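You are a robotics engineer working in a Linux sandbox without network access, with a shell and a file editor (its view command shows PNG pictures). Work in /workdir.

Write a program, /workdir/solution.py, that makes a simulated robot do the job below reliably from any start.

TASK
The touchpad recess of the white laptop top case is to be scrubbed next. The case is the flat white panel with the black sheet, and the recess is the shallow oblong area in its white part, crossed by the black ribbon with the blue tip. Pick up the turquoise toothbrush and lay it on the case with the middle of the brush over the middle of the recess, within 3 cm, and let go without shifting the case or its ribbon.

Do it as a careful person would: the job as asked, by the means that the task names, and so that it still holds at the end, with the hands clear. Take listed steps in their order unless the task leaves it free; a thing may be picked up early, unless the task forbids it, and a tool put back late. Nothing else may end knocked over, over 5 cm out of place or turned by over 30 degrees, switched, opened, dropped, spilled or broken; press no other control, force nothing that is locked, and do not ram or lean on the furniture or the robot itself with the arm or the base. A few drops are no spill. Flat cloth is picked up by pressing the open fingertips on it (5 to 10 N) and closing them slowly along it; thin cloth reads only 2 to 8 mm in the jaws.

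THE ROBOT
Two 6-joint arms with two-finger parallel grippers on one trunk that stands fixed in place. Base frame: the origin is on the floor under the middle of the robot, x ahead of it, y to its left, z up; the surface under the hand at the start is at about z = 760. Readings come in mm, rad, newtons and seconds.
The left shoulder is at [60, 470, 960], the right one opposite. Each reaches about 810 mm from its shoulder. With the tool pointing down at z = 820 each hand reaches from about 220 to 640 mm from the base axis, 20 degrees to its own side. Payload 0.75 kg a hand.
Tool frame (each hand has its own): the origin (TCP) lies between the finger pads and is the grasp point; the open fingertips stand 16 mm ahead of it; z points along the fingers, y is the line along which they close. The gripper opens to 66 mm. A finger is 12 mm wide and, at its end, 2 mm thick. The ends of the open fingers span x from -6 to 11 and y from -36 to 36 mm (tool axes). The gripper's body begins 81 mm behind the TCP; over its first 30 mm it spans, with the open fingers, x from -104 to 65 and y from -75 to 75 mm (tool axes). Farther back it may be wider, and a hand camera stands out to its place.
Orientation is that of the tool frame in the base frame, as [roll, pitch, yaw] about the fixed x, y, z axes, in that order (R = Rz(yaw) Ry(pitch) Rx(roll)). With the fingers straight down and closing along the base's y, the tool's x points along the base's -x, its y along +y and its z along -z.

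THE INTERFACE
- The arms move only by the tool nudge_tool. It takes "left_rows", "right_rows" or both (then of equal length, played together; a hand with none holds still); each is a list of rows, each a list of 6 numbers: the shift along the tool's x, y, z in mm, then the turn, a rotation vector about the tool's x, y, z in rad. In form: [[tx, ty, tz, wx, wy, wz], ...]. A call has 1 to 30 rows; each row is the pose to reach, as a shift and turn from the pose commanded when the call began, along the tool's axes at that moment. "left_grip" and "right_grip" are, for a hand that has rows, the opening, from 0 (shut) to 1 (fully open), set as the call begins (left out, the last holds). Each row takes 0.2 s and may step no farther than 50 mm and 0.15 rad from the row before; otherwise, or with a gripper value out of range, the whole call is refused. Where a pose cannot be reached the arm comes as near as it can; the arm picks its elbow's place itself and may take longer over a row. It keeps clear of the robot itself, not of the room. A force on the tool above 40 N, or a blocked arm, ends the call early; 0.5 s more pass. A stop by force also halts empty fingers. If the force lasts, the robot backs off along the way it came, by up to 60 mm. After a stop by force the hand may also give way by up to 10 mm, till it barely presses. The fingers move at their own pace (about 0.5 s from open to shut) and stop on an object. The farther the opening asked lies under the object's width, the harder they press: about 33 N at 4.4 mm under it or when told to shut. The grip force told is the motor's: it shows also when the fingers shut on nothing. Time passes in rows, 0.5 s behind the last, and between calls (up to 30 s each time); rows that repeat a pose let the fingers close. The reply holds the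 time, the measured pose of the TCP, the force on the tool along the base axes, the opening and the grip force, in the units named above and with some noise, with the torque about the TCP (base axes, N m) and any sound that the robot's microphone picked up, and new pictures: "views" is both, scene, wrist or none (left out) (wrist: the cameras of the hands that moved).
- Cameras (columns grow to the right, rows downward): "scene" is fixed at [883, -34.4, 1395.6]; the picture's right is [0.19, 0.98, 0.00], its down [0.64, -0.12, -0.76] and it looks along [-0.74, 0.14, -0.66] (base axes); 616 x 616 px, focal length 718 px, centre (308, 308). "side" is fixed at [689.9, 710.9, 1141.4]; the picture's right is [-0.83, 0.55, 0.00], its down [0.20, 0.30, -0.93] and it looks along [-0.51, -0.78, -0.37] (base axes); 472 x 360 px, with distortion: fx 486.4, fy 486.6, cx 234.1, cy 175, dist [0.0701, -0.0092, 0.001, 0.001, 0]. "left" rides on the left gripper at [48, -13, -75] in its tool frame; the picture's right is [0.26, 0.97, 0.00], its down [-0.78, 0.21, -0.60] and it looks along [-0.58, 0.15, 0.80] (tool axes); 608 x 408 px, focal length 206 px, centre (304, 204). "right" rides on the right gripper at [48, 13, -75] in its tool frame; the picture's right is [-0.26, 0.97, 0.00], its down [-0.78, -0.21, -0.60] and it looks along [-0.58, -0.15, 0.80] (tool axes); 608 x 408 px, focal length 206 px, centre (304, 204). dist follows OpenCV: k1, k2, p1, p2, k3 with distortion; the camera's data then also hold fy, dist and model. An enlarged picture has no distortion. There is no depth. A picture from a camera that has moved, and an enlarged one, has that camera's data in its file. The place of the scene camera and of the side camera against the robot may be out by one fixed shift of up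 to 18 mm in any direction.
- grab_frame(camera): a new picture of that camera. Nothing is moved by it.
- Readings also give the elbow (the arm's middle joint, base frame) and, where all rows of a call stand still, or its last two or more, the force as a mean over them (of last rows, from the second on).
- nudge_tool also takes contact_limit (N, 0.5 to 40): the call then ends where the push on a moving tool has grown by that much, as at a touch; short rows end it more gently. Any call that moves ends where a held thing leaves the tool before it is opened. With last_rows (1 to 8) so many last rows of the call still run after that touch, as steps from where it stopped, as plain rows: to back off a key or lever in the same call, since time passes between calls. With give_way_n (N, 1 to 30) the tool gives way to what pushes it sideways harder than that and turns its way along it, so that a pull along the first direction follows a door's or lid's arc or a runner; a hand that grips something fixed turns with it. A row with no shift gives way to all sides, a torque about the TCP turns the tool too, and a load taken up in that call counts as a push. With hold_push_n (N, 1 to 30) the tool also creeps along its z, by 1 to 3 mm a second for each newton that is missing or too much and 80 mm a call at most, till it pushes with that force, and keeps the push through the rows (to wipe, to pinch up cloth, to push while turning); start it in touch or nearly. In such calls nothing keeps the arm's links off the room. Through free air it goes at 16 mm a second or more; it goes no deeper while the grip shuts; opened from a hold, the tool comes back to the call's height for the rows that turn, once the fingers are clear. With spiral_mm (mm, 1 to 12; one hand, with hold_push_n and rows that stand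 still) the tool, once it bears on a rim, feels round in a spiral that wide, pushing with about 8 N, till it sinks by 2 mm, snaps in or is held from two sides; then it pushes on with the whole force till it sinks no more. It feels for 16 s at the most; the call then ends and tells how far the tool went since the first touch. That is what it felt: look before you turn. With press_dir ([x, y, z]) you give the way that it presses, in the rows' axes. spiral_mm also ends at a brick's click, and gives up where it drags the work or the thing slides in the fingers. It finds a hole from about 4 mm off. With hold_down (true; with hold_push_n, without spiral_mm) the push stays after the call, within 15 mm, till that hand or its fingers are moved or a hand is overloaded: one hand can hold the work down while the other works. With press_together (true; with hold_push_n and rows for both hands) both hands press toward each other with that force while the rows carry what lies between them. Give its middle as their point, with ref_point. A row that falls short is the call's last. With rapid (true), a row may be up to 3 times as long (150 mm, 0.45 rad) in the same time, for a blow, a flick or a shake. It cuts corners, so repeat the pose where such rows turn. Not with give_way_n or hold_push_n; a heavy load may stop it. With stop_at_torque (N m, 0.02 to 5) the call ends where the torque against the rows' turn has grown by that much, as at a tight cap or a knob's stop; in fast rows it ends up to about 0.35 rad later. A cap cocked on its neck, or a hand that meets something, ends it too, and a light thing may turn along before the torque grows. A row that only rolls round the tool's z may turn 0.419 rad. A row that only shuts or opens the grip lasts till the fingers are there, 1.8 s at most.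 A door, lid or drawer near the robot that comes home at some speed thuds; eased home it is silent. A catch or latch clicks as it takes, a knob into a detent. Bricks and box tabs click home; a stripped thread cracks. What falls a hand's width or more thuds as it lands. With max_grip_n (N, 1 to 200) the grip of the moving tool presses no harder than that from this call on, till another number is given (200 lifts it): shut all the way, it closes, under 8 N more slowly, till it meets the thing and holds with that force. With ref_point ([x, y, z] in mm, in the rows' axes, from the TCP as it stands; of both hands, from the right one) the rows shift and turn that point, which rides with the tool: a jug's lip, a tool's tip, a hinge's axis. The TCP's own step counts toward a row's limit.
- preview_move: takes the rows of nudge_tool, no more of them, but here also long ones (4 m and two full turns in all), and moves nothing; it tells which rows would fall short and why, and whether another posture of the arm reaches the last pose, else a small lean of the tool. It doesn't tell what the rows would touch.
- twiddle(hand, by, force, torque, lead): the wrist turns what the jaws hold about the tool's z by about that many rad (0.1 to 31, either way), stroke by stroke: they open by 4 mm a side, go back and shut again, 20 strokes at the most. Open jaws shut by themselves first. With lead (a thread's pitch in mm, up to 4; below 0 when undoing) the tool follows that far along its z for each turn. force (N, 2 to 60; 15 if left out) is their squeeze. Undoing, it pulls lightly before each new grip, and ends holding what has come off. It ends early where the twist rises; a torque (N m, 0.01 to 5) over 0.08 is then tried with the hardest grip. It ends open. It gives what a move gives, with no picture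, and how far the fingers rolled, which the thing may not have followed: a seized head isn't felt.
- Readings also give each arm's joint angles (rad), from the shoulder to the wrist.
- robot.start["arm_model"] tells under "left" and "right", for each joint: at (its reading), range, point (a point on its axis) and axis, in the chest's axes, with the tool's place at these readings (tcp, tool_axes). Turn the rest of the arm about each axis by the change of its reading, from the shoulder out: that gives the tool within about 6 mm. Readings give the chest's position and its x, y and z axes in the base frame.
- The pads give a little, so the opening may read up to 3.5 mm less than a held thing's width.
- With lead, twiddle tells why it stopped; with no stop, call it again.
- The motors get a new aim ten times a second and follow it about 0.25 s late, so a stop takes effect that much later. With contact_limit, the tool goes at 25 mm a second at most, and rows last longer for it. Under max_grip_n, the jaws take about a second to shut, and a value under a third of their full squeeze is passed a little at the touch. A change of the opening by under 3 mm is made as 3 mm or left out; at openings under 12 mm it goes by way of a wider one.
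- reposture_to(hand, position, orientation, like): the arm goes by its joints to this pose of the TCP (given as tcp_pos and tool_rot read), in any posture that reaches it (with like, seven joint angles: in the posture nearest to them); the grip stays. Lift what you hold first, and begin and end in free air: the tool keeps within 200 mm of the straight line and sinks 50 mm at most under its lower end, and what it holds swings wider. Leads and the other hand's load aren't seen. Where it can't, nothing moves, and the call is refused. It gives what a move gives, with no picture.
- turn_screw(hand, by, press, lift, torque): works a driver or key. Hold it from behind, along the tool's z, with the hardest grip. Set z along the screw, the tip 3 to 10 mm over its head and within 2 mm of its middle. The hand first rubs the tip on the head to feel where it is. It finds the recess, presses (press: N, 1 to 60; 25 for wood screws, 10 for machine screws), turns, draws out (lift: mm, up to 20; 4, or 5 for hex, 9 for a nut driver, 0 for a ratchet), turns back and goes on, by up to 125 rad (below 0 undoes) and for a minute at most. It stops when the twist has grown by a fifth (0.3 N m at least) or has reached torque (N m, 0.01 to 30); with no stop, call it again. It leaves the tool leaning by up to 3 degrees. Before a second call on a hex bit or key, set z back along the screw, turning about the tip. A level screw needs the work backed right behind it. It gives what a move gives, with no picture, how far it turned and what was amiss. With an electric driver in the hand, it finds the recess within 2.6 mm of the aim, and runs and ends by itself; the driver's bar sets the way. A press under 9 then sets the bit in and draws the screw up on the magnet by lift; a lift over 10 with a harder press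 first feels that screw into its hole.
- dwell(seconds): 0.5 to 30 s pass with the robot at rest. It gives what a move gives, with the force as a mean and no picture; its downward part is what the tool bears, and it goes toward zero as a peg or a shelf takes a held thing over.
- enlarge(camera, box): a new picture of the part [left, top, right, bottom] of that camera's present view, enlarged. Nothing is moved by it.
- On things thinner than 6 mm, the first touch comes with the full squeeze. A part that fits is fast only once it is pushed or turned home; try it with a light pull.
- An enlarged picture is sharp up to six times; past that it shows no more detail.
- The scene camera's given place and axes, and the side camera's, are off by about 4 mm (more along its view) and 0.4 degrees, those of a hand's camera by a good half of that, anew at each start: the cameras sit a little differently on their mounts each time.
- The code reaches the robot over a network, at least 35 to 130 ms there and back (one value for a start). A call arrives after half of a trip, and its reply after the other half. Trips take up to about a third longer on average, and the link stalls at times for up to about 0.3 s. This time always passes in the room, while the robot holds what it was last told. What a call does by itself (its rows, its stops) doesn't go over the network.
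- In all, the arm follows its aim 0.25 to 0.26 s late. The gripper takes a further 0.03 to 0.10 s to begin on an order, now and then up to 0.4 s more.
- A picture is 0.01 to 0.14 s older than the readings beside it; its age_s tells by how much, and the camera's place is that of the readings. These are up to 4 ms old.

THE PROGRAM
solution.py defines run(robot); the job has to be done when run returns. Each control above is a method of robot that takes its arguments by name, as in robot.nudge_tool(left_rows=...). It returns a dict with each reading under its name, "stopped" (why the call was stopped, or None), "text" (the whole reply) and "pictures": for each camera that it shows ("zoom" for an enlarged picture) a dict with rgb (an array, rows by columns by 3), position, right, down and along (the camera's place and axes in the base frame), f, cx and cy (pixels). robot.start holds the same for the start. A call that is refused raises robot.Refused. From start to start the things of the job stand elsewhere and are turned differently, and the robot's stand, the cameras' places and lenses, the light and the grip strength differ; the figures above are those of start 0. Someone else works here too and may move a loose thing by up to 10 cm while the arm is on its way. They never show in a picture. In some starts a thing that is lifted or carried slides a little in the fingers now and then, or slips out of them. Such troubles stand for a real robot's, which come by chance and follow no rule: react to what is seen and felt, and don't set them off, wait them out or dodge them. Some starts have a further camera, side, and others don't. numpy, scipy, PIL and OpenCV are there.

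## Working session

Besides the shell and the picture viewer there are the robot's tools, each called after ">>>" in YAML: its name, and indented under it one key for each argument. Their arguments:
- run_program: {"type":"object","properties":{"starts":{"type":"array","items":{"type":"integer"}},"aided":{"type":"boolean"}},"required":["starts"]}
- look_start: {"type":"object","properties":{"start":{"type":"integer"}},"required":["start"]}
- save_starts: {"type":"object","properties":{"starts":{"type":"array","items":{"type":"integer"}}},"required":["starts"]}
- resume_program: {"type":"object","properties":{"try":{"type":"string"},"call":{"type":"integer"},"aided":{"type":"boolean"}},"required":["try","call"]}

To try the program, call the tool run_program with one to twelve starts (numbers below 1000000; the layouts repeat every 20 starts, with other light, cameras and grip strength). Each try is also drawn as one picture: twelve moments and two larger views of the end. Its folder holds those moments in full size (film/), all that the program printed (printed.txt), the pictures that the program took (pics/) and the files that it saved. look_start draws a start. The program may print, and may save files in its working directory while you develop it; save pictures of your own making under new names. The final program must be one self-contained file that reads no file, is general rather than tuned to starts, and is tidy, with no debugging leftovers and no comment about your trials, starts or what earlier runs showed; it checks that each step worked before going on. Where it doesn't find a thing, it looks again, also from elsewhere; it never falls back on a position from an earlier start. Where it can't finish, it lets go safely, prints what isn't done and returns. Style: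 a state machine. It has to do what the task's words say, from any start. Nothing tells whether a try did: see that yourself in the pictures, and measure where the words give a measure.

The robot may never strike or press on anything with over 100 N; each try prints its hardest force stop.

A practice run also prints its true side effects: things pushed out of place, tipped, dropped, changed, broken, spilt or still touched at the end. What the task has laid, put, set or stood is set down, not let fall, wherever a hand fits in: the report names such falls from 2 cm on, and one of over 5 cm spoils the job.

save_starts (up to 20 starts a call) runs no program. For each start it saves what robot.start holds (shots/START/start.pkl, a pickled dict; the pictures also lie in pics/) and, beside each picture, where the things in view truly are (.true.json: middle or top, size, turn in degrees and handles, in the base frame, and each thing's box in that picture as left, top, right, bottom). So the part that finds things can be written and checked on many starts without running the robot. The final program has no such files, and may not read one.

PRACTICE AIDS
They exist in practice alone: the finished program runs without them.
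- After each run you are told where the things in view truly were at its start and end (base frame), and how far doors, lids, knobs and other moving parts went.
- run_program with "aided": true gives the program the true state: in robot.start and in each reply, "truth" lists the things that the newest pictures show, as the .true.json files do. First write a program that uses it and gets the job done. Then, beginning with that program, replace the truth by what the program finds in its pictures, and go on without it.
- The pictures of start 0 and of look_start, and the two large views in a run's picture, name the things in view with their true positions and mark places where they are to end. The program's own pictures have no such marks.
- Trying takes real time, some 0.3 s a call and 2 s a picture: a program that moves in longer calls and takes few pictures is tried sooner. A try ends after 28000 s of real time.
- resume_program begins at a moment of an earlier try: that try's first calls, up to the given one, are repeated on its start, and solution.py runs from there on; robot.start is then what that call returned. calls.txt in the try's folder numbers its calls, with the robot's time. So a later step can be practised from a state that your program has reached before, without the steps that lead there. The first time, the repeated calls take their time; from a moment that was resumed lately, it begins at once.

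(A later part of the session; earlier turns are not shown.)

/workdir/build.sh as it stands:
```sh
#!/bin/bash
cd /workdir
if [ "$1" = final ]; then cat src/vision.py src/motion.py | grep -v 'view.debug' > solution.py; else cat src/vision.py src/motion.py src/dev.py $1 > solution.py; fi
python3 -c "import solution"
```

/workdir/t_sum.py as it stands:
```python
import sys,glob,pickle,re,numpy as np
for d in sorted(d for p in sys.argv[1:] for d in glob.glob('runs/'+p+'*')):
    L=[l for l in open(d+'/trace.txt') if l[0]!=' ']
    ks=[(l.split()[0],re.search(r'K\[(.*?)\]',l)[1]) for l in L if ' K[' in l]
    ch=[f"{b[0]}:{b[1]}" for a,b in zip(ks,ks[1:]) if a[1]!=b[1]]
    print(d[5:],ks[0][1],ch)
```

>>> run_program:
  starts: [255,250]
  aided: true

```text
start 255: the program ran to its end; ended at 160 s after 135 calls; force stops 0; side effects: none; picture: runs/031_start255/film.png
truly, at the start (base frame, mm): old toothbrush middle [404.0, 302.0, 768.0], turned -90.0 degrees; touchpad recess top [448.0, -71.0, 767.0], turned -90.0 degrees; keyboard ribbon middle [431.0, -66.0, 769.0], its own corners [[380.0, -54.0, 766.0], [380.0, -78.0, 766.0], [483.0, -78.0, 768.0], [483.0, -54.0, 768.0]], 100% lying open; laptop top case middle [496.0, -49.0, 767.0], turned -90.0 degrees; screw tray middle [713.0, 360.0, 776.0], turned -109.0 degrees; touchpad bracket middle [648.0, 152.0, 762.0], turned -94.0 degrees; microfibre cloth middle [618.0, 668.0, 763.0], its own corners [[529.0, 750.0, 763.0], [536.0, 584.0, 763.0], [702.0, 588.0, 763.0], [696.0, 754.0, 763.0]], 100% lying open
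truly, at the end (base frame, mm): old toothbrush middle [451.0, -70.0, 774.0], turned -89.0 degrees; touchpad recess top [448.0, -71.0, 767.0], turned -90.0 degrees; keyboard ribbon middle [431.0, -65.0, 768.0], its own corners [[380.0, -54.0, 768.0], [380.0, -78.0, 768.0], [483.0, -77.0, 768.0], [483.0, -53.0, 768.0]], 100% lying open; laptop fan middle [599.0, -298.0, 772.0], turned to -0.0 degrees (shut 0.0, open 360.0); laptop top case middle [495.0, -48.0, 767.0], turned -90.0 degrees; opened laptop middle [617.0, -393.0, 769.0], turned -100.0 degrees; hard drive middle [654.0, -332.0, 778.0], turned -78.0 degrees
truly, parts that move: laptop fan turns from 0 (shut) to 360 (open) degrees: -0 at the start, -0 to -0 on the way, -0 at the end
INJECT 0.5
Trying again: the toothbrush has sagged in the fingers.
The brush's middle lies 4 mm from the middle of the recess.
The brush's middle lies 3 mm from the middle of the recess.
Done: the toothbrush lies over the touchpad recess, and the hands are clear.

start 250: the program ran to its end; ended at 162 s after 135 calls; force stops 0; side effects: none; picture: runs/031_start250/film.png
truly, at the start (base frame, mm): old toothbrush middle [388.0, 264.0, 768.0], turned -90.0 degrees; touchpad recess top [398.0, -121.0, 767.0], turned -90.0 degrees; keyboard ribbon middle [381.0, -116.0, 769.0], its own corners [[330.0, -104.0, 766.0], [330.0, -128.0, 766.0], [433.0, -128.0, 768.0], [433.0, -104.0, 768.0]], 100% lying open; laptop top case middle [446.0, -99.0, 767.0], turned -90.0 degrees; touchpad bracket middle [598.0, 102.0, 762.0], turned -94.0 degrees; screw tray middle [663.0, 310.0, 776.0], turned -109.0 degrees; yellow warning plate middle [700.0, 292.0, 765.0], turned -132.0 degrees; coin cell middle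 [691.0, 373.0, 766.0], turned -90.0 degrees; laptop fan middle [549.0, -348.0, 772.0], turned to -0.0 degrees (shut 0.0, open 360.0); memory module middle [790.0, 270.0, 868.0], turned -93.0 degrees; top tower drawer middle [815.0, 265.0, 967.0], slid to 0.0 (shut 0.0, open 95.0); antistatic wrap middle [822.0, 231.0, 993.0], its own corners [[770.0, 320.0, 1005.0], [733.0, 187.0, 961.0], [872.0, 169.0, 933.0], [908.0, 293.0, 995.0]], 70% lying open; fourth tower drawer middle [815.0, 263.0, 920.0], slid to 0.0 (shut 0.0, open 95.0); memory module middle [815.0, 270.0, 915.0], turned -85.0 degrees; pink pry tool middle [769.0, 245.0, 774.0], turned -90.0 degrees; drawer tower middle [815.0, 262.0, 881.0], turned -90.0 degrees
truly, at the end (base frame, mm): old toothbrush middle [402.0, -119.0, 774.0], turned -89.0 degrees; touchpad recess top [398.0, -121.0, 767.0], turned -90.0 degrees; keyboard ribbon middle [381.0, -115.0, 768.0], its own corners [[330.0, -103.0, 768.0], [330.0, -127.0, 768.0], [433.0, -127.0, 768.0], [433.0, -103.0, 768.0]], 100% lying open; laptop top case middle [445.0, -98.0, 767.0], turned -90.0 degrees; laptop fan middle [549.0, -348.0, 772.0], turned to -0.0 degrees (shut 0.0, open 360.0); opened laptop middle [567.0, -443.0, 769.0], turned -100.0 degrees; hard drive middle [604.0, -382.0, 778.0], turned -78.0 degrees
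truly, parts that move: laptop fan turns from 0 (shut) to 360 (open) degrees: -0 at the start, -0 to -0 on the way, -0 at the end; top tower drawer slides from 0 (shut) to 95 (open) mm: 0 at the start, 0 to 0 on the way, 0 at the end; fourth tower drawer slides from 0 (shut) to 95 (open) mm: 0 at the start, 0 to 0 on the way, 0 at the end; third tower drawer slides from 0 (shut) to 95 (open) mm: 0 at the start, 0 to 0 on the way, 0 at the end; second tower drawer slides from 0 (shut) to 95 (open) mm: 56 at the start, 56 to 56 on the way, 56 at the end; bottom tower drawer slides from 0 (shut) to 95 (open) mm: 0 at the start, 0 to 0 on the way, 0 at the end; laptop lid turns from 0 (shut) to 130 (open) degrees: 108.5 at the start, 108.5 to 108.5 on the way, 108.5 at the end
INJECT 0.5
Trying again: the toothbrush has sagged in the fingers.
The brush's middle lies 3 mm from the middle of the recess.
The brush's middle lies 3 mm from the middle of the recess.
Done: the toothbrush lies over the touchpad recess, and the hands are clear.
```

```bash
cd /workdir && python3 t_sum.py 031; for f in runs/031*/trace.txt; do grep -A11 '>LOWER r' $f | cut -c1-130 | head -14;  grep 'LOWER>RELEASE r' $f | cut -c1-150; done
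```

```text
031_start250 446, -99 ['LOWER>RELEASE:446, -98', 'RELEASE>WITHDRAW:445, -98']
031_start255 496, -49 ['LOWER>RELEASE:496, -48', 'RELEASE>WITHDRAW:495, -48']
CARRY>LOWER r t110 pt[378 -81 827] tilt[-3  0] s34 dr29/3 sk-1 gh0.0 o14.5 |true [395, -109, 821] -67 26
  LOWER    r t112.7 at [378.  -87.7 840.7] r497 lag -0.1 4.3 F [-14.6, -13.0, 1.5] o 14.5 
  LOWER    r t114.8 at [397.5 -96.6 850.2] r503 lag -0.1 -9.8 F [14.4, 12.2, -4.1] o 14.5 
  LOWER    r t116.2 at [395.1 -99.8 844.4] r499 lag 1.8 -2.8 F [7.1, 6.7, -1.4] o 14.5 
  LOWER    r t118.5 at [392.  -93.  800.7] r502 lag -0.2 5.8 F [-11.3, -11.0, 4.7] o 14.3 
  LOWER    r t120.6 at [391.7 -90.6 825.2] r504 lag -4.4 -13.7 F [-0.4, 2.0, -8.9] o 14.3 
  LOWER    r t121.9 at [395.1 -91.7 827.1] r505 lag -3.6 -8.7 F [-6.2, -3.8, -5.7] o 14.3 
  LOWER    r t123.3 at [396.  -92.2 818.3] r506 lag 5.0 9.2 F [3.1, 2.4, 4.4] o 14.3 
  LOWER    r t125.2 at [393.8 -89.6 787. ] r506 lag 2.9 7.3 F [-5.3, -5.4, 4.4] o 14.3 
  LOWER    r t126.4 at [393.7 -89.3 786.3] r506 lag 3.1 8.1 F [-0.9, -3.1, 5.5] o 14.3 
  LOWER    r t127.7 at [393.6 -89.  783.9] r506 lag 3.2 7.2 F [-3.0, -2.6, 5.8] o 14.3 
  LOWER    r t129.1 at [393.6 -89.2 783. ] r506 lag 3.1 7.8 F [-0.5, -2.3, 6.0] o 14.3 
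LOWER>RELEASE r t139 pt[393 -83 766] tilt[-2  4] s34 dr17/3 sk-1 gh0.0 o14.3 |true [400, -119, 775] -90 3 K[446, -98] R[331, -103, 766]
CARRY>LOWER r t106 pt[436 -27 832] tilt[0 1] s35 dr29/3 sk-0 gh0.5 o14.4 |true [451, -53, 820] -63 28
  LOWER    r t107.9 at [436.4 -35.3 841.5] r575 lag 0.1 4.3 F [-19.4, -17.3, 0.0] o 14.4 
  LOWER    r t110.1 at [446.8 -51.3 849.7] r570 lag -1.5 -14.9 F [20.1, 16.1, -4.3] o 14.4 
  LOWER    r t111.5 at [444.5 -54.7 841.8] r566 lag -1.1 -11.4 F [14.4, 11.4, -3.1] o 14.4 
  LOWER    r t113.7 at [446.8 -46.3 804. ] r574 lag 3.0 8.8 F [0.6, -0.1, 5.0] o 14.4 
  LOWER    r t115.8 at [445.1 -43.7 823.8] r575 lag -5.4 -20.1 F [-3.7, -2.3, -8.6] o 14.4 
  LOWER    r t117.1 at [447.3 -45.4 824.8] r575 lag -4.6 -18.3 F [1.5, 3.0, -8.2] o 14.4 
  LOWER    r t118.3 at [448.5 -43.7 825.9] r577 lag -1.7 -9.5 F [6.6, 6.3, -1.8] o 14.4 
  LOWER    r t120.3 at [449.  -42.3 792.5] r578 lag 4.5 10.3 F [6.2, 4.5, 5.7] o 14.4 
  LOWER    r t121.5 at [448.3 -42.9 789.5] r578 lag 3.6 8.8 F [0.1, -1.6, 6.3] o 14.4 
  LOWER    r t122.7 at [448.4 -42.6 788.5] r578 lag 3.9 9.3 F [1.3, 0.6, 5.8] o 14.4 
  LOWER    r t123.9 at [448.4 -42.8 787.4] r578 lag 3.7 9.7 F [2.9, 0.5, 6.1] o 14.4 
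LOWER>RELEASE r t133 pt[448 -37 770] tilt[1 3] s36 dr17/3 sk-1 gh0.5 o14.4 |true [450, -71, 776] -88 3 K[496, -48] R[380, -53, 766]
```

```bash
cd /workdir && ./build.sh final && cp solution.py final_v2.py && wc -l solution.py && awk 'length>104' solution.py; grep -nE 'truth|debug|INJECT|open\(|pickle|trial|start [0-9]' solution.py; python3 -m pyflakes solution.py 2>&1 | head; grep -n 'self\.lag\|\.trail' solution.py
```

```text
1020 solution.py
python3.13: No module named pyflakes
322:        self.trail = np.zeros(3)  # the lag foreseen for the last move
442:        self.trail = self.foresee_lag(point, axes)
443:        slack = (self.tcp - self.aim_tcp - self.trail)[2]
445:        (start, start_axes), (end, end_axes) = path[-1], self.aim_for(point, axes, self.trail)
473:                self.aim_tcp, self.aim_axes = self.tcp - self.trail, self.read_axes
```

>>> run_program:
  starts: [300,301,302,303,304,305,306,307,308,309]

```text
start 300: the program ran to its end; ended at 130 s after 121 calls; force stops 0; side effects: none; picture: runs/032_start300/film.png
truly, at the start (base frame, mm): old toothbrush middle [381.0, 280.0, 768.0], turned -90.0 degrees; touchpad recess top [398.0, -121.0, 767.0], turned -90.0 degrees; keyboard ribbon middle [381.0, -116.0, 769.0], its own corners [[330.0, -104.0, 766.0], [330.0, -128.0, 766.0], [433.0, -128.0, 768.0], [433.0, -104.0, 768.0]], 100% lying open; laptop top case middle [446.0, -99.0, 767.0], turned -90.0 degrees; screw tray middle [663.0, 310.0, 776.0], turned -109.0 degrees; coin cell middle [691.0, 373.0, 766.0], turned -90.0 degrees; vibration motor middle [686.0, 264.0, 767.0], turned -177.0 degrees; yellow warning plate middle [700.0, 293.0, 765.0], turned -132.0 degrees; cartridge fuse middle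 [676.0, 506.0, 763.0], turned -101.0 degrees; buzzer disc middle [704.0, 266.0, 765.0], turned -91.0 degrees; steel fixing tab middle [699.0, 250.0, 765.0], turned -30.0 degrees; microfibre cloth middle [568.0, 618.0, 763.0], its own corners [[479.0, 700.0, 763.0], [486.0, 534.0, 763.0], [652.0, 538.0, 763.0], [646.0, 704.0, 763.0]], 100% lying open; touchpad bracket middle [598.0, 102.0, 762.0], turned -94.0 degrees; cartridge fuse middle [681.0, 548.0, 763.0], turned -101.0 degrees; 9 V battery middle [730.0, 500.0, 784.0], turned -82.0 degrees; memory module middle [790.0, 270.0, 868.0], turned -93.0 degrees
truly, at the end (base frame, mm): old toothbrush middle [400.0, -121.0, 774.0], turned -90.0 degrees; touchpad recess top [398.0, -121.0, 767.0], turned -90.0 degrees; keyboard ribbon middle [381.0, -116.0, 768.0], its own corners [[330.0, -104.0, 768.0], [330.0, -128.0, 768.0], [433.0, -128.0, 768.0], [433.0, -104.0, 768.0]], 100% lying open; laptop top case middle [446.0, -98.0, 767.0], turned -90.0 degrees; laptop fan middle [549.0, -348.0, 772.0], turned to -0.0 degrees (shut 0.0, open 360.0); opened laptop middle [567.0, -443.0, 769.0], turned -100.0 degrees; hard drive middle [604.0, -382.0, 778.0], turned -78.0 degrees
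truly, parts that move: laptop lid turns from 0 (shut) to 130 (open) degrees: 108.5 at the start, 108.5 to 108.5 on the way, 108.5 at the end; bottom tower drawer slides from 0 (shut) to 95 (open) mm: 0 at the start, 0 to 0 on the way, 0 at the end; second tower drawer slides from 0 (shut) to 95 (open) mm: 56 at the start, 56 to 56 on the way, 56 at the end; laptop fan turns from 0 (shut) to 360 (open) degrees: -0 at the start, -0 to -0 on the way, -0 at the end
The brush's middle lies 2 mm from the middle of the recess.
The brush's middle lies 2 mm from the middle of the recess.
Done: the toothbrush lies over the touchpad recess, and the hands are clear.

start 301: the program ran to its end; ended at 147 s after 137 calls; force stops 0; side effects: none; picture: runs/032_start301/film.png
truly, at the start (base frame, mm): old toothbrush middle [333.0, 114.0, 768.0], turned -90.0 degrees; touchpad recess top [448.0, -171.0, 767.0], turned -90.0 degrees; keyboard ribbon middle [431.0, -166.0, 769.0], its own corners [[380.0, -154.0, 766.0], [380.0, -178.0, 766.0], [483.0, -178.0, 768.0], [483.0, -154.0, 768.0]], 100% lying open; laptop top case middle [496.0, -149.0, 767.0], turned -90.0 degrees; touchpad bracket middle [648.0, 52.0, 762.0], turned -94.0 degrees; screw tray middle [713.0, 260.0, 776.0], turned -109.0 degrees
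truly, at the end (base frame, mm): old toothbrush middle [451.0, -170.0, 774.0], turned -90.0 degrees; touchpad recess top [448.0, -171.0, 767.0], turned -90.0 degrees; keyboard ribbon middle [432.0, -165.0, 768.0], its own corners [[380.0, -154.0, 768.0], [380.0, -178.0, 768.0], [483.0, -177.0, 768.0], [483.0, -153.0, 768.0]], 100% lying open; laptop top case middle [496.0, -148.0, 767.0], turned -90.0 degrees; laptop fan middle [599.0, -398.0, 772.0], turned to -0.0 degrees (shut 0.0, open 360.0); opened laptop middle [617.0, -493.0, 769.0], turned -100.0 degrees
truly, parts that move: laptop fan turns from 0 (shut) to 360 (open) degrees: -0 at the start, -0 to -0 on the way, -0 at the end
The brush's middle lies 3 mm from the middle of the recess.
The brush's middle lies 3 mm from the middle of the recess.
Done: the toothbrush lies over the touchpad recess, and the hands are clear.

start 302: the program ran to its end; ended at 171 s after 158 calls; force stops 0; side effects: none; picture: runs/032_start302/film.png
truly, at the start (base frame, mm): old toothbrush middle [393.0, 289.0, 768.0], turned -90.0 degrees; touchpad recess top [398.0, -121.0, 767.0], turned -90.0 degrees; screw tray middle [663.0, 310.0, 776.0], turned -109.0 degrees; keyboard ribbon middle [381.0, -116.0, 769.0], its own corners [[330.0, -104.0, 766.0], [330.0, -128.0, 766.0], [433.0, -128.0, 768.0], [433.0, -104.0, 768.0]], 100% lying open; laptop top case middle [446.0, -99.0, 767.0], turned -90.0 degrees; coin cell middle [691.0, 373.0, 766.0], turned -90.0 degrees; touchpad bracket middle [598.0, 102.0, 762.0], turned -94.0 degrees; yellow warning plate middle [700.0, 293.0, 765.0], turned -132.0 degrees; buzzer disc middle [704.0, 266.0, 765.0], turned -91.0 degrees; cartridge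 fuse middle [676.0, 506.0, 763.0], turned -101.0 degrees; memory module middle [790.0, 270.0, 868.0], turned -93.0 degrees; microfibre cloth middle [568.0, 618.0, 763.0], its own corners [[479.0, 700.0, 763.0], [486.0, 534.0, 763.0], [652.0, 538.0, 763.0], [646.0, 704.0, 763.0]], 100% lying open; top tower drawer middle [815.0, 265.0, 967.0], slid to 0.0 (shut 0.0, open 95.0); memory module middle [815.0, 270.0, 915.0], turned -85.0 degrees; fourth tower drawer middle [815.0, 263.0, 920.0], slid to 0.0 (shut 0.0, open 95.0); pink pry tool middle [769.0, 245.0, 774.0], turned -90.0 degrees
truly, at the end (base frame, mm): old toothbrush middle [404.0, -118.0, 774.0], turned -87.0 degrees; touchpad recess top [398.0, -121.0, 767.0], turned -90.0 degrees; keyboard ribbon middle [382.0, -115.0, 768.0], its own corners [[330.0, -103.0, 768.0], [330.0, -127.0, 768.0], [433.0, -127.0, 768.0], [433.0, -103.0, 768.0]], 100% lying open; laptop top case middle [446.0, -98.0, 767.0], turned -90.0 degrees; laptop fan middle [549.0, -348.0, 772.0], turned to -0.0 degrees (shut 0.0, open 360.0); opened laptop middle [567.0, -443.0, 769.0], turned -100.0 degrees; hard drive middle [604.0, -382.0, 778.0], turned -78.0 degrees
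truly, parts that move: top tower drawer slides from 0 (shut) to 95 (open) mm: 0 at the start, 0 to 0 on the way, 0 at the end; fourth tower drawer slides from 0 (shut) to 95 (open) mm: 0 at the start, 0 to 0 on the way, 0 at the end; laptop fan turns from 0 (shut) to 360 (open) degrees: -0 at the start, -0 to -0 on the way, -0 at the end; bottom tower drawer slides from 0 (shut) to 95 (open) mm: 0 at the start, 0 to 0 on the way, 0 at the end; third tower drawer slides from 0 (shut) to 95 (open) mm: 0 at the start, 0 to 0 on the way, 0 at the end; laptop lid turns from 0 (shut) to 130 (open) degrees: 108.5 at the start, 108.5 to 108.5 on the way, 108.5 at the end
Trying again: the toothbrush is not where it was.
The left hand was stopped: stopped in row 7 (left hand): the held thing left the tool; the commanded pose is now the measured one
Trying again: the toothbrush slipped out of the fingers.
The brush's middle lies 7 mm from the middle of the recess.
The brush's middle lies 7 mm from the middle of the recess.
Done: the toothbrush lies over the touchpad recess, and the hands are clear.

start 303: the program ran to its end; ended at 154 s after 153 calls; force stops 0; side effects: none; picture: runs/032_start303/film.png
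truly, at the start (base frame, mm): old toothbrush middle [378.0, 271.0, 768.0], turned -90.0 degrees; touchpad recess top [448.0, -121.0, 767.0], turned -90.0 degrees; keyboard ribbon middle [431.0, -116.0, 769.0], its own corners [[380.0, -104.0, 766.0], [380.0, -128.0, 766.0], [483.0, -128.0, 768.0], [483.0, -104.0, 768.0]], 100% lying open; laptop top case middle [496.0, -99.0, 767.0], turned -90.0 degrees; touchpad bracket middle [648.0, 102.0, 762.0], turned -94.0 degrees; laptop fan middle [599.0, -348.0, 772.0], turned to -0.0 degrees (shut 0.0, open 360.0)
truly, at the end (base frame, mm): old toothbrush middle [448.0, -121.0, 774.0], turned -89.0 degrees; touchpad recess top [448.0, -121.0, 767.0], turned -90.0 degrees; keyboard ribbon middle [431.0, -116.0, 768.0], its own corners [[380.0, -104.0, 768.0], [380.0, -128.0, 768.0], [483.0, -128.0, 768.0], [483.0, -104.0, 768.0]], 100% lying open; laptop top case middle [496.0, -98.0, 767.0], turned -90.0 degrees; laptop fan middle [599.0, -348.0, 772.0], turned to -0.0 degrees (shut 0.0, open 360.0); opened laptop middle [617.0, -443.0, 769.0], turned -100.0 degrees; hard drive middle [654.0, -382.0, 778.0], turned -78.0 degrees
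truly, parts that move: laptop fan turns from 0 (shut) to 360 (open) degrees: -0 at the start, -0 to -0 on the way, -0 at the end
The right hand was stopped: stopped in row 7 (right hand): the held thing left the tool; the commanded pose is now the measured one
Trying again: the toothbrush slipped out of the fingers.
The brush's middle lies 1 mm from the middle of the recess.
The brush's middle lies 2 mm from the middle of the recess.
Done: the toothbrush lies over the touchpad recess, and the hands are clear.

start 304: the program ran to its end; ended at 134 s after 133 calls; force stops 0; side effects: none; picture: runs/032_start304/film.png
truly, at the start (base frame, mm): old toothbrush middle [387.0, 277.0, 768.0], turned -90.0 degrees; touchpad recess top [398.0, -121.0, 767.0], turned -90.0 degrees; keyboard ribbon middle [381.0, -116.0, 769.0], its own corners [[330.0, -104.0, 766.0], [330.0, -128.0, 766.0], [433.0, -128.0, 768.0], [433.0, -104.0, 768.0]], 100% lying open; laptop top case middle [446.0, -99.0, 767.0], turned -90.0 degrees; screw tray middle [663.0, 310.0, 776.0], turned -109.0 degrees; coin cell middle [691.0, 373.0, 766.0], turned -90.0 degrees; yellow warning plate middle [700.0, 293.0, 765.0], turned -132.0 degrees; touchpad bracket middle [598.0, 102.0, 762.0], turned -94.0 degrees; cartridge fuse middle [676.0, 506.0, 763.0], turned -101.0 degrees; memory module middle [790.0, 270.0, 868.0], turned -93.0 degrees; microfibre cloth middle [568.0, 618.0, 763.0], its own corners [[479.0, 700.0, 763.0], [486.0, 534.0, 763.0], [652.0, 538.0, 763.0], [646.0, 704.0, 763.0]], 100% lying open; top tower drawer middle [815.0, 265.0, 967.0], slid to 0.0 (shut 0.0, open 95.0); 9 V battery middle [730.0, 500.0, 784.0], turned -82.0 degrees; memory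 module middle [815.0, 270.0, 915.0], turned -85.0 degrees; fourth tower drawer middle [815.0, 263.0, 920.0], slid to 0.0 (shut 0.0, open 95.0); drawer tower middle [815.0, 262.0, 881.0], turned -90.0 degrees
truly, at the end (base frame, mm): old toothbrush middle [401.0, -120.0, 774.0], turned -88.0 degrees; touchpad recess top [398.0, -121.0, 767.0], turned -90.0 degrees; keyboard ribbon middle [381.0, -115.0, 769.0], its own corners [[330.0, -103.0, 767.0], [330.0, -127.0, 768.0], [433.0, -128.0, 768.0], [433.0, -104.0, 768.0]], 100% lying open; laptop top case middle [446.0, -98.0, 767.0], turned -90.0 degrees; laptop fan middle [549.0, -348.0, 772.0], turned to -0.0 degrees (shut 0.0, open 360.0); opened laptop middle [567.0, -443.0, 769.0], turned -100.0 degrees; hard drive middle [604.0, -382.0, 778.0], turned -78.0 degrees; touchpad bracket middle [598.0, 102.0, 762.0], turned -94.0 degrees
truly, parts that move: top tower drawer slides from 0 (shut) to 95 (open) mm: 0 at the start, 0 to 0 on the way, 0 at the end; fourth tower drawer slides from 0 (shut) to 95 (open) mm: 0 at the start, 0 to 0 on the way, 0 at the end; bottom tower drawer slides from 0 (shut) to 95 (open) mm: 0 at the start, 0 to 0 on the way, 0 at the end; second tower drawer slides from 0 (shut) to 95 (open) mm: 56 at the start, 56 to 56 on the way, 56 at the end; laptop fan turns from 0 (shut) to 360 (open) degrees: -0 at the start, -0 to -0 on the way, -0 at the end; third tower drawer slides from 0 (shut) to 95 (open) mm: 0 at the start, 0 to 0 on the way, 0 at the end; laptop lid turns from 0 (shut) to 130 (open) degrees: 108.5 at the start, 108.5 to 108.5 on the way, 108.5 at the end
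Trying again: the toothbrush is no longer under the hand.
The brush's middle lies 19 mm from the middle of the recess.
The brush's middle lies 3 mm from the middle of the recess.
Done: the toothbrush lies over the touchpad recess, and the hands are clear.

start 305: the program ran to its end; ended at 227 s after 212 calls; force stops 0; side effects: none; picture: runs/032_start305/film.png
truly, at the start (base frame, mm): old toothbrush middle [456.0, 141.0, 768.0], turned -90.0 degrees; touchpad recess top [448.0, -121.0, 767.0], turned -90.0 degrees; keyboard ribbon middle [431.0, -116.0, 769.0], its own corners [[380.0, -104.0, 766.0], [380.0, -128.0, 766.0], [483.0, -128.0, 768.0], [483.0, -104.0, 768.0]], 100% lying open; laptop top case middle [496.0, -99.0, 767.0], turned -90.0 degrees; laptop fan middle [599.0, -348.0, 772.0], turned to -0.0 degrees (shut 0.0, open 360.0); hard drive middle [654.0, -382.0, 778.0], turned -78.0 degrees; touchpad bracket middle [648.0, 102.0, 762.0], turned -94.0 degrees; opened laptop middle [617.0, -443.0, 769.0], turned -100.0 degrees; red precision screwdriver middle [741.0, -171.0, 769.0], turned 86.0 degrees; screw tray middle [713.0, 310.0, 776.0], turned -109.0 degrees; orange precision screwdriver middle [759.0, -226.0, 768.0], turned 99.0 degrees
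truly, at the end (base frame, mm): old toothbrush middle [450.0, -118.0, 774.0], turned -89.0 degrees; touchpad recess top [448.0, -121.0, 767.0], turned -90.0 degrees; keyboard ribbon middle [431.0, -116.0, 768.0], its own corners [[380.0, -104.0, 768.0], [380.0, -128.0, 768.0], [482.0, -128.0, 768.0], [482.0, -104.0, 768.0]], 100% lying open; laptop top case middle [495.0, -99.0, 767.0], turned -90.0 degrees; laptop fan middle [599.0, -348.0, 772.0], turned to -0.0 degrees (shut 0.0, open 360.0); opened laptop middle [617.0, -443.0, 769.0], turned -100.0 degrees; hard drive middle [654.0, -382.0, 778.0], turned -78.0 degrees
truly, parts that move: laptop fan turns from 0 (shut) to 360 (open) degrees: -0 at the start, -0 to -0 on the way, -0 at the end; second tower drawer slides from 0 (shut) to 95 (open) mm: 56 at the start, 56 to 56 on the way, 56 at the end; third tower drawer slides from 0 (shut) to 95 (open) mm: 0 at the start, 0 to 0 on the way, 0 at the end; fourth tower drawer slides from 0 (shut) to 95 (open) mm: 0 at the start, 0 to 0 on the way, 0 at the end
Trying again: the toothbrush is not where it was.
The brush's middle lies 2 mm from the middle of the recess.
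The brush's middle lies 3 mm from the middle of the recess.
Done: the toothbrush lies over the touchpad recess, and the hands are clear.

start 306: the program ran to its end; ended at 187 s after 183 calls; force stops 0; side effects: none; picture: runs/032_start306/film.png
truly, at the start (base frame, mm): old toothbrush middle [313.0, 150.0, 768.0], turned -90.0 degrees; touchpad recess top [398.0, -121.0, 767.0], turned -90.0 degrees; keyboard ribbon middle [381.0, -116.0, 769.0], its own corners [[330.0, -104.0, 766.0], [330.0, -128.0, 766.0], [433.0, -128.0, 768.0], [433.0, -104.0, 768.0]], 100% lying open; laptop top case middle [446.0, -99.0, 767.0], turned -90.0 degrees; laptop fan middle [549.0, -348.0, 772.0], turned to -0.0 degrees (shut 0.0, open 360.0); touchpad bracket middle [598.0, 102.0, 762.0], turned -94.0 degrees; red precision screwdriver middle [691.0, -171.0, 769.0], turned 86.0 degrees; hard drive middle [604.0, -382.0, 778.0], turned -78.0 degrees; woven work mat middle [723.0, -50.0, 761.0], turned -92.0 degrees; orange precision screwdriver middle [709.0, -226.0, 768.0], turned 99.0 degrees; opened laptop middle [567.0, -443.0, 769.0], turned -100.0 degrees
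truly, at the end (base frame, mm): old toothbrush middle [401.0, -119.0, 774.0], turned -90.0 degrees; touchpad recess top [398.0, -121.0, 767.0], turned -90.0 degrees; keyboard ribbon middle [382.0, -116.0, 768.0], its own corners [[330.0, -104.0, 768.0], [330.0, -128.0, 768.0], [433.0, -128.0, 768.0], [433.0, -104.0, 768.0]], 100% lying open; laptop top case middle [446.0, -98.0, 767.0], turned -90.0 degrees; laptop fan middle [549.0, -348.0, 772.0], turned to -0.0 degrees (shut 0.0, open 360.0); opened laptop middle [567.0, -443.0, 769.0], turned -100.0 degrees; hard drive middle [604.0, -382.0, 778.0], turned -78.0 degrees
truly, parts that move: laptop fan turns from 0 (shut) to 360 (open) degrees: -0 at the start, -0 to -0 on the way, -0 at the end; laptop lid turns from 0 (shut) to 130 (open) degrees: 108.5 at the start, 108.5 to 108.5 on the way, 108.5 at the end
Trying again: the toothbrush has sagged in the fingers.
The brush's middle lies 2 mm from the middle of the recess.
The brush's middle lies 2 mm from the middle of the recess.
Done: the toothbrush lies over the touchpad recess, and the hands are clear.

start 307: the program ran to its end; ended at 135 s after 126 calls; force stops 0; side effects: none; picture: runs/032_start307/film.png
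truly, at the start (base frame, mm): old toothbrush middle [356.0, 262.0, 768.0], turned -90.0 degrees; touchpad recess top [398.0, -121.0, 767.0], turned -90.0 degrees; keyboard ribbon middle [381.0, -116.0, 769.0], its own corners [[330.0, -104.0, 766.0], [330.0, -128.0, 766.0], [433.0, -128.0, 768.0], [433.0, -104.0, 768.0]], 100% lying open; screw tray middle [663.0, 310.0, 776.0], turned -109.0 degrees; laptop top case middle [446.0, -99.0, 767.0], turned -90.0 degrees; yellow warning plate middle [700.0, 293.0, 765.0], turned -132.0 degrees; coin cell middle [691.0, 373.0, 766.0], turned -90.0 degrees; buzzer disc middle [704.0, 266.0, 765.0], turned -91.0 degrees; touchpad bracket middle [598.0, 102.0, 762.0], turned -94.0 degrees; memory module middle [790.0, 270.0, 868.0], turned -93.0 degrees; top tower drawer middle [815.0, 265.0, 967.0], slid to 0.0 (shut 0.0, open 95.0); memory module middle [815.0, 270.0, 915.0], turned -85.0 degrees; fourth tower drawer middle [815.0, 263.0, 920.0], slid to 0.0 (shut 0.0, open 95.0); drawer tower middle [815.0, 262.0, 881.0], turned -90.0 degrees; third tower drawer middle [815.0, 263.0, 873.0], slid to 0.0 (shut 0.0, open 95.0); pink pry tool middle [769.0, 245.0, 774.0], turned -90.0 degrees
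truly, at the end (base frame, mm): old toothbrush middle [402.0, -120.0, 774.0], turned -89.0 degrees; touchpad recess top [398.0, -121.0, 767.0], turned -90.0 degrees; keyboard ribbon middle [382.0, -116.0, 768.0], its own corners [[330.0, -103.0, 768.0], [330.0, -127.0, 768.0], [433.0, -128.0, 768.0], [433.0, -104.0, 768.0]], 100% lying open; laptop top case middle [446.0, -98.0, 767.0], turned -90.0 degrees; laptop fan middle [549.0, -348.0, 772.0], turned to -0.0 degrees (shut 0.0, open 360.0); opened laptop middle [567.0, -443.0, 769.0], turned -100.0 degrees; hard drive middle [604.0, -382.0, 778.0], turned -78.0 degrees; touchpad bracket middle [598.0, 102.0, 762.0], turned -94.0 degrees; screw tray middle [663.0, 310.0, 776.0], turned -109.0 degrees
truly, parts that move: top tower drawer slides from 0 (shut) to 95 (open) mm: 0 at the start, 0 to 0 on the way, 0 at the end; fourth tower drawer slides from 0 (shut) to 95 (open) mm: 0 at the start, 0 to 0 on the way, 0 at the end; third tower drawer slides from 0 (shut) to 95 (open) mm: 0 at the start, 0 to 0 on the way, 0 at the end; laptop fan turns from 0 (shut) to 360 (open) degrees: -0 at the start, -0 to -0 on the way, -0 at the end; second tower drawer slides from 0 (shut) to 95 (open) mm: 56 at the start, 56 to 56 on the way, 56 at the end
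The brush's middle lies 4 mm from the middle of the recess.
The brush's middle lies 3 mm from the middle of the recess.
Done: the toothbrush lies over the touchpad recess, and the hands are clear.

start 308: the program ran to its end; ended at 137 s after 131 calls; force stops 0; side effects: none; picture: runs/032_start308/film.png
truly, at the start (base frame, mm): old toothbrush middle [343.0, 208.0, 768.0], turned -90.0 degrees; touchpad recess top [448.0, -71.0, 767.0], turned -90.0 degrees; keyboard ribbon middle [431.0, -66.0, 769.0], its own corners [[380.0, -54.0, 766.0], [380.0, -78.0, 766.0], [483.0, -78.0, 768.0], [483.0, -54.0, 768.0]], 100% lying open; laptop top case middle [496.0, -49.0, 767.0], turned -90.0 degrees; touchpad bracket middle [648.0, 152.0, 762.0], turned -94.0 degrees; laptop fan middle [599.0, -298.0, 772.0], turned to -0.0 degrees (shut 0.0, open 360.0)
truly, at the end (base frame, mm): old toothbrush middle [452.0, -71.0, 774.0], turned -89.0 degrees; touchpad recess top [448.0, -71.0, 767.0], turned -90.0 degrees; keyboard ribbon middle [432.0, -66.0, 768.0], its own corners [[380.0, -54.0, 768.0], [380.0, -78.0, 768.0], [483.0, -78.0, 768.0], [483.0, -54.0, 768.0]], 100% lying open; laptop fan middle [599.0, -298.0, 772.0], turned to -0.0 degrees (shut 0.0, open 360.0); laptop top case middle [496.0, -49.0, 767.0], turned -90.0 degrees; opened laptop middle [617.0, -393.0, 769.0], turned -100.0 degrees; hard drive middle [654.0, -332.0, 778.0], turned -78.0 degrees
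truly, parts that move: laptop fan turns from 0 (shut) to 360 (open) degrees: -0 at the start, -0 to -0 on the way, -0 at the end
The brush's middle lies 3 mm from the middle of the recess.
The brush's middle lies 4 mm from the middle of the recess.
Done: the toothbrush lies over the touchpad recess, and the hands are clear.

start 309: the program ran to its end; ended at 136 s after 130 calls; force stops 0; side effects: none; picture: runs/032_start309/film.png
truly, at the start (base frame, mm): old toothbrush middle [369.0, 119.0, 768.0], turned -90.0 degrees; touchpad recess top [398.0, -171.0, 767.0], turned -90.0 degrees; keyboard ribbon middle [381.0, -166.0, 769.0], its own corners [[330.0, -154.0, 766.0], [330.0, -178.0, 766.0], [433.0, -178.0, 768.0], [433.0, -154.0, 768.0]], 100% lying open; laptop top case middle [446.0, -149.0, 767.0], turned -90.0 degrees; laptop fan middle [549.0, -398.0, 772.0], turned to -0.0 degrees (shut 0.0, open 360.0); touchpad bracket middle [598.0, 52.0, 762.0], turned -94.0 degrees; hard drive middle [604.0, -432.0, 778.0], turned -78.0 degrees; opened laptop middle [567.0, -493.0, 769.0], turned -100.0 degrees; screw tray middle [663.0, 260.0, 776.0], turned -109.0 degrees; red precision screwdriver middle [691.0, -221.0, 769.0], turned 86.0 degrees; orange precision screwdriver middle [709.0, -276.0, 768.0], turned 99.0 degrees; laptop lid middle [689.0, -515.0, 866.0], turned to 108.5 degrees (shut 0.0, open 130.0); woven work mat middle [723.0, -100.0, 761.0], turned -92.0 degrees; coin cell middle [691.0, 323.0, 766.0], turned -90.0 degrees; memory module middle [790.0, 220.0, 868.0], turned -93.0 degrees; pink pry tool middle [769.0, 195.0, 774.0], turned -90.0 degrees
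truly, at the end (base frame, mm): old toothbrush middle [403.0, -168.0, 774.0], turned -90.0 degrees; touchpad recess top [398.0, -171.0, 767.0], turned -90.0 degrees; keyboard ribbon middle [382.0, -166.0, 768.0], its own corners [[330.0, -154.0, 768.0], [330.0, -178.0, 768.0], [433.0, -178.0, 768.0], [433.0, -154.0, 768.0]], 100% lying open; laptop top case middle [446.0, -148.0, 767.0], turned -90.0 degrees; laptop fan middle [549.0, -398.0, 772.0], turned to -0.0 degrees (shut 0.0, open 360.0); opened laptop middle [567.0, -493.0, 769.0], turned -100.0 degrees; hard drive middle [604.0, -432.0, 778.0], turned -78.0 degrees
truly, parts that move: laptop fan turns from 0 (shut) to 360 (open) degrees: -0 at the start, -0 to -0 on the way, -0 at the end; laptop lid turns from 0 (shut) to 130 (open) degrees: 108.5 at the start, 108.5 to 108.5 on the way, 108.5 at the end; top tower drawer slides from 0 (shut) to 95 (open) mm: 0 at the start, 0 to 0 on the way, 0 at the end; fourth tower drawer slides from 0 (shut) to 95 (open) mm: 0 at the start, 0 to 0 on the way, 0 at the end; second tower drawer slides from 0 (shut) to 95 (open) mm: 56 at the start, 56 to 56 on the way, 56 at the end; third tower drawer slides from 0 (shut) to 95 (open) mm: 0 at the start, 0 to 0 on the way, 0 at the end; bottom tower drawer slides from 0 (shut) to 95 (open) mm: 0 at the start, 0 to 0 on the way, 0 at the end
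Trying again: the toothbrush is not where it was.
The brush's middle lies 4 mm from the middle of the recess.
The brush's middle lies 5 mm from the middle of the recess.
Done: the toothbrush lies over the touchpad recess, and the hands are clear.
```

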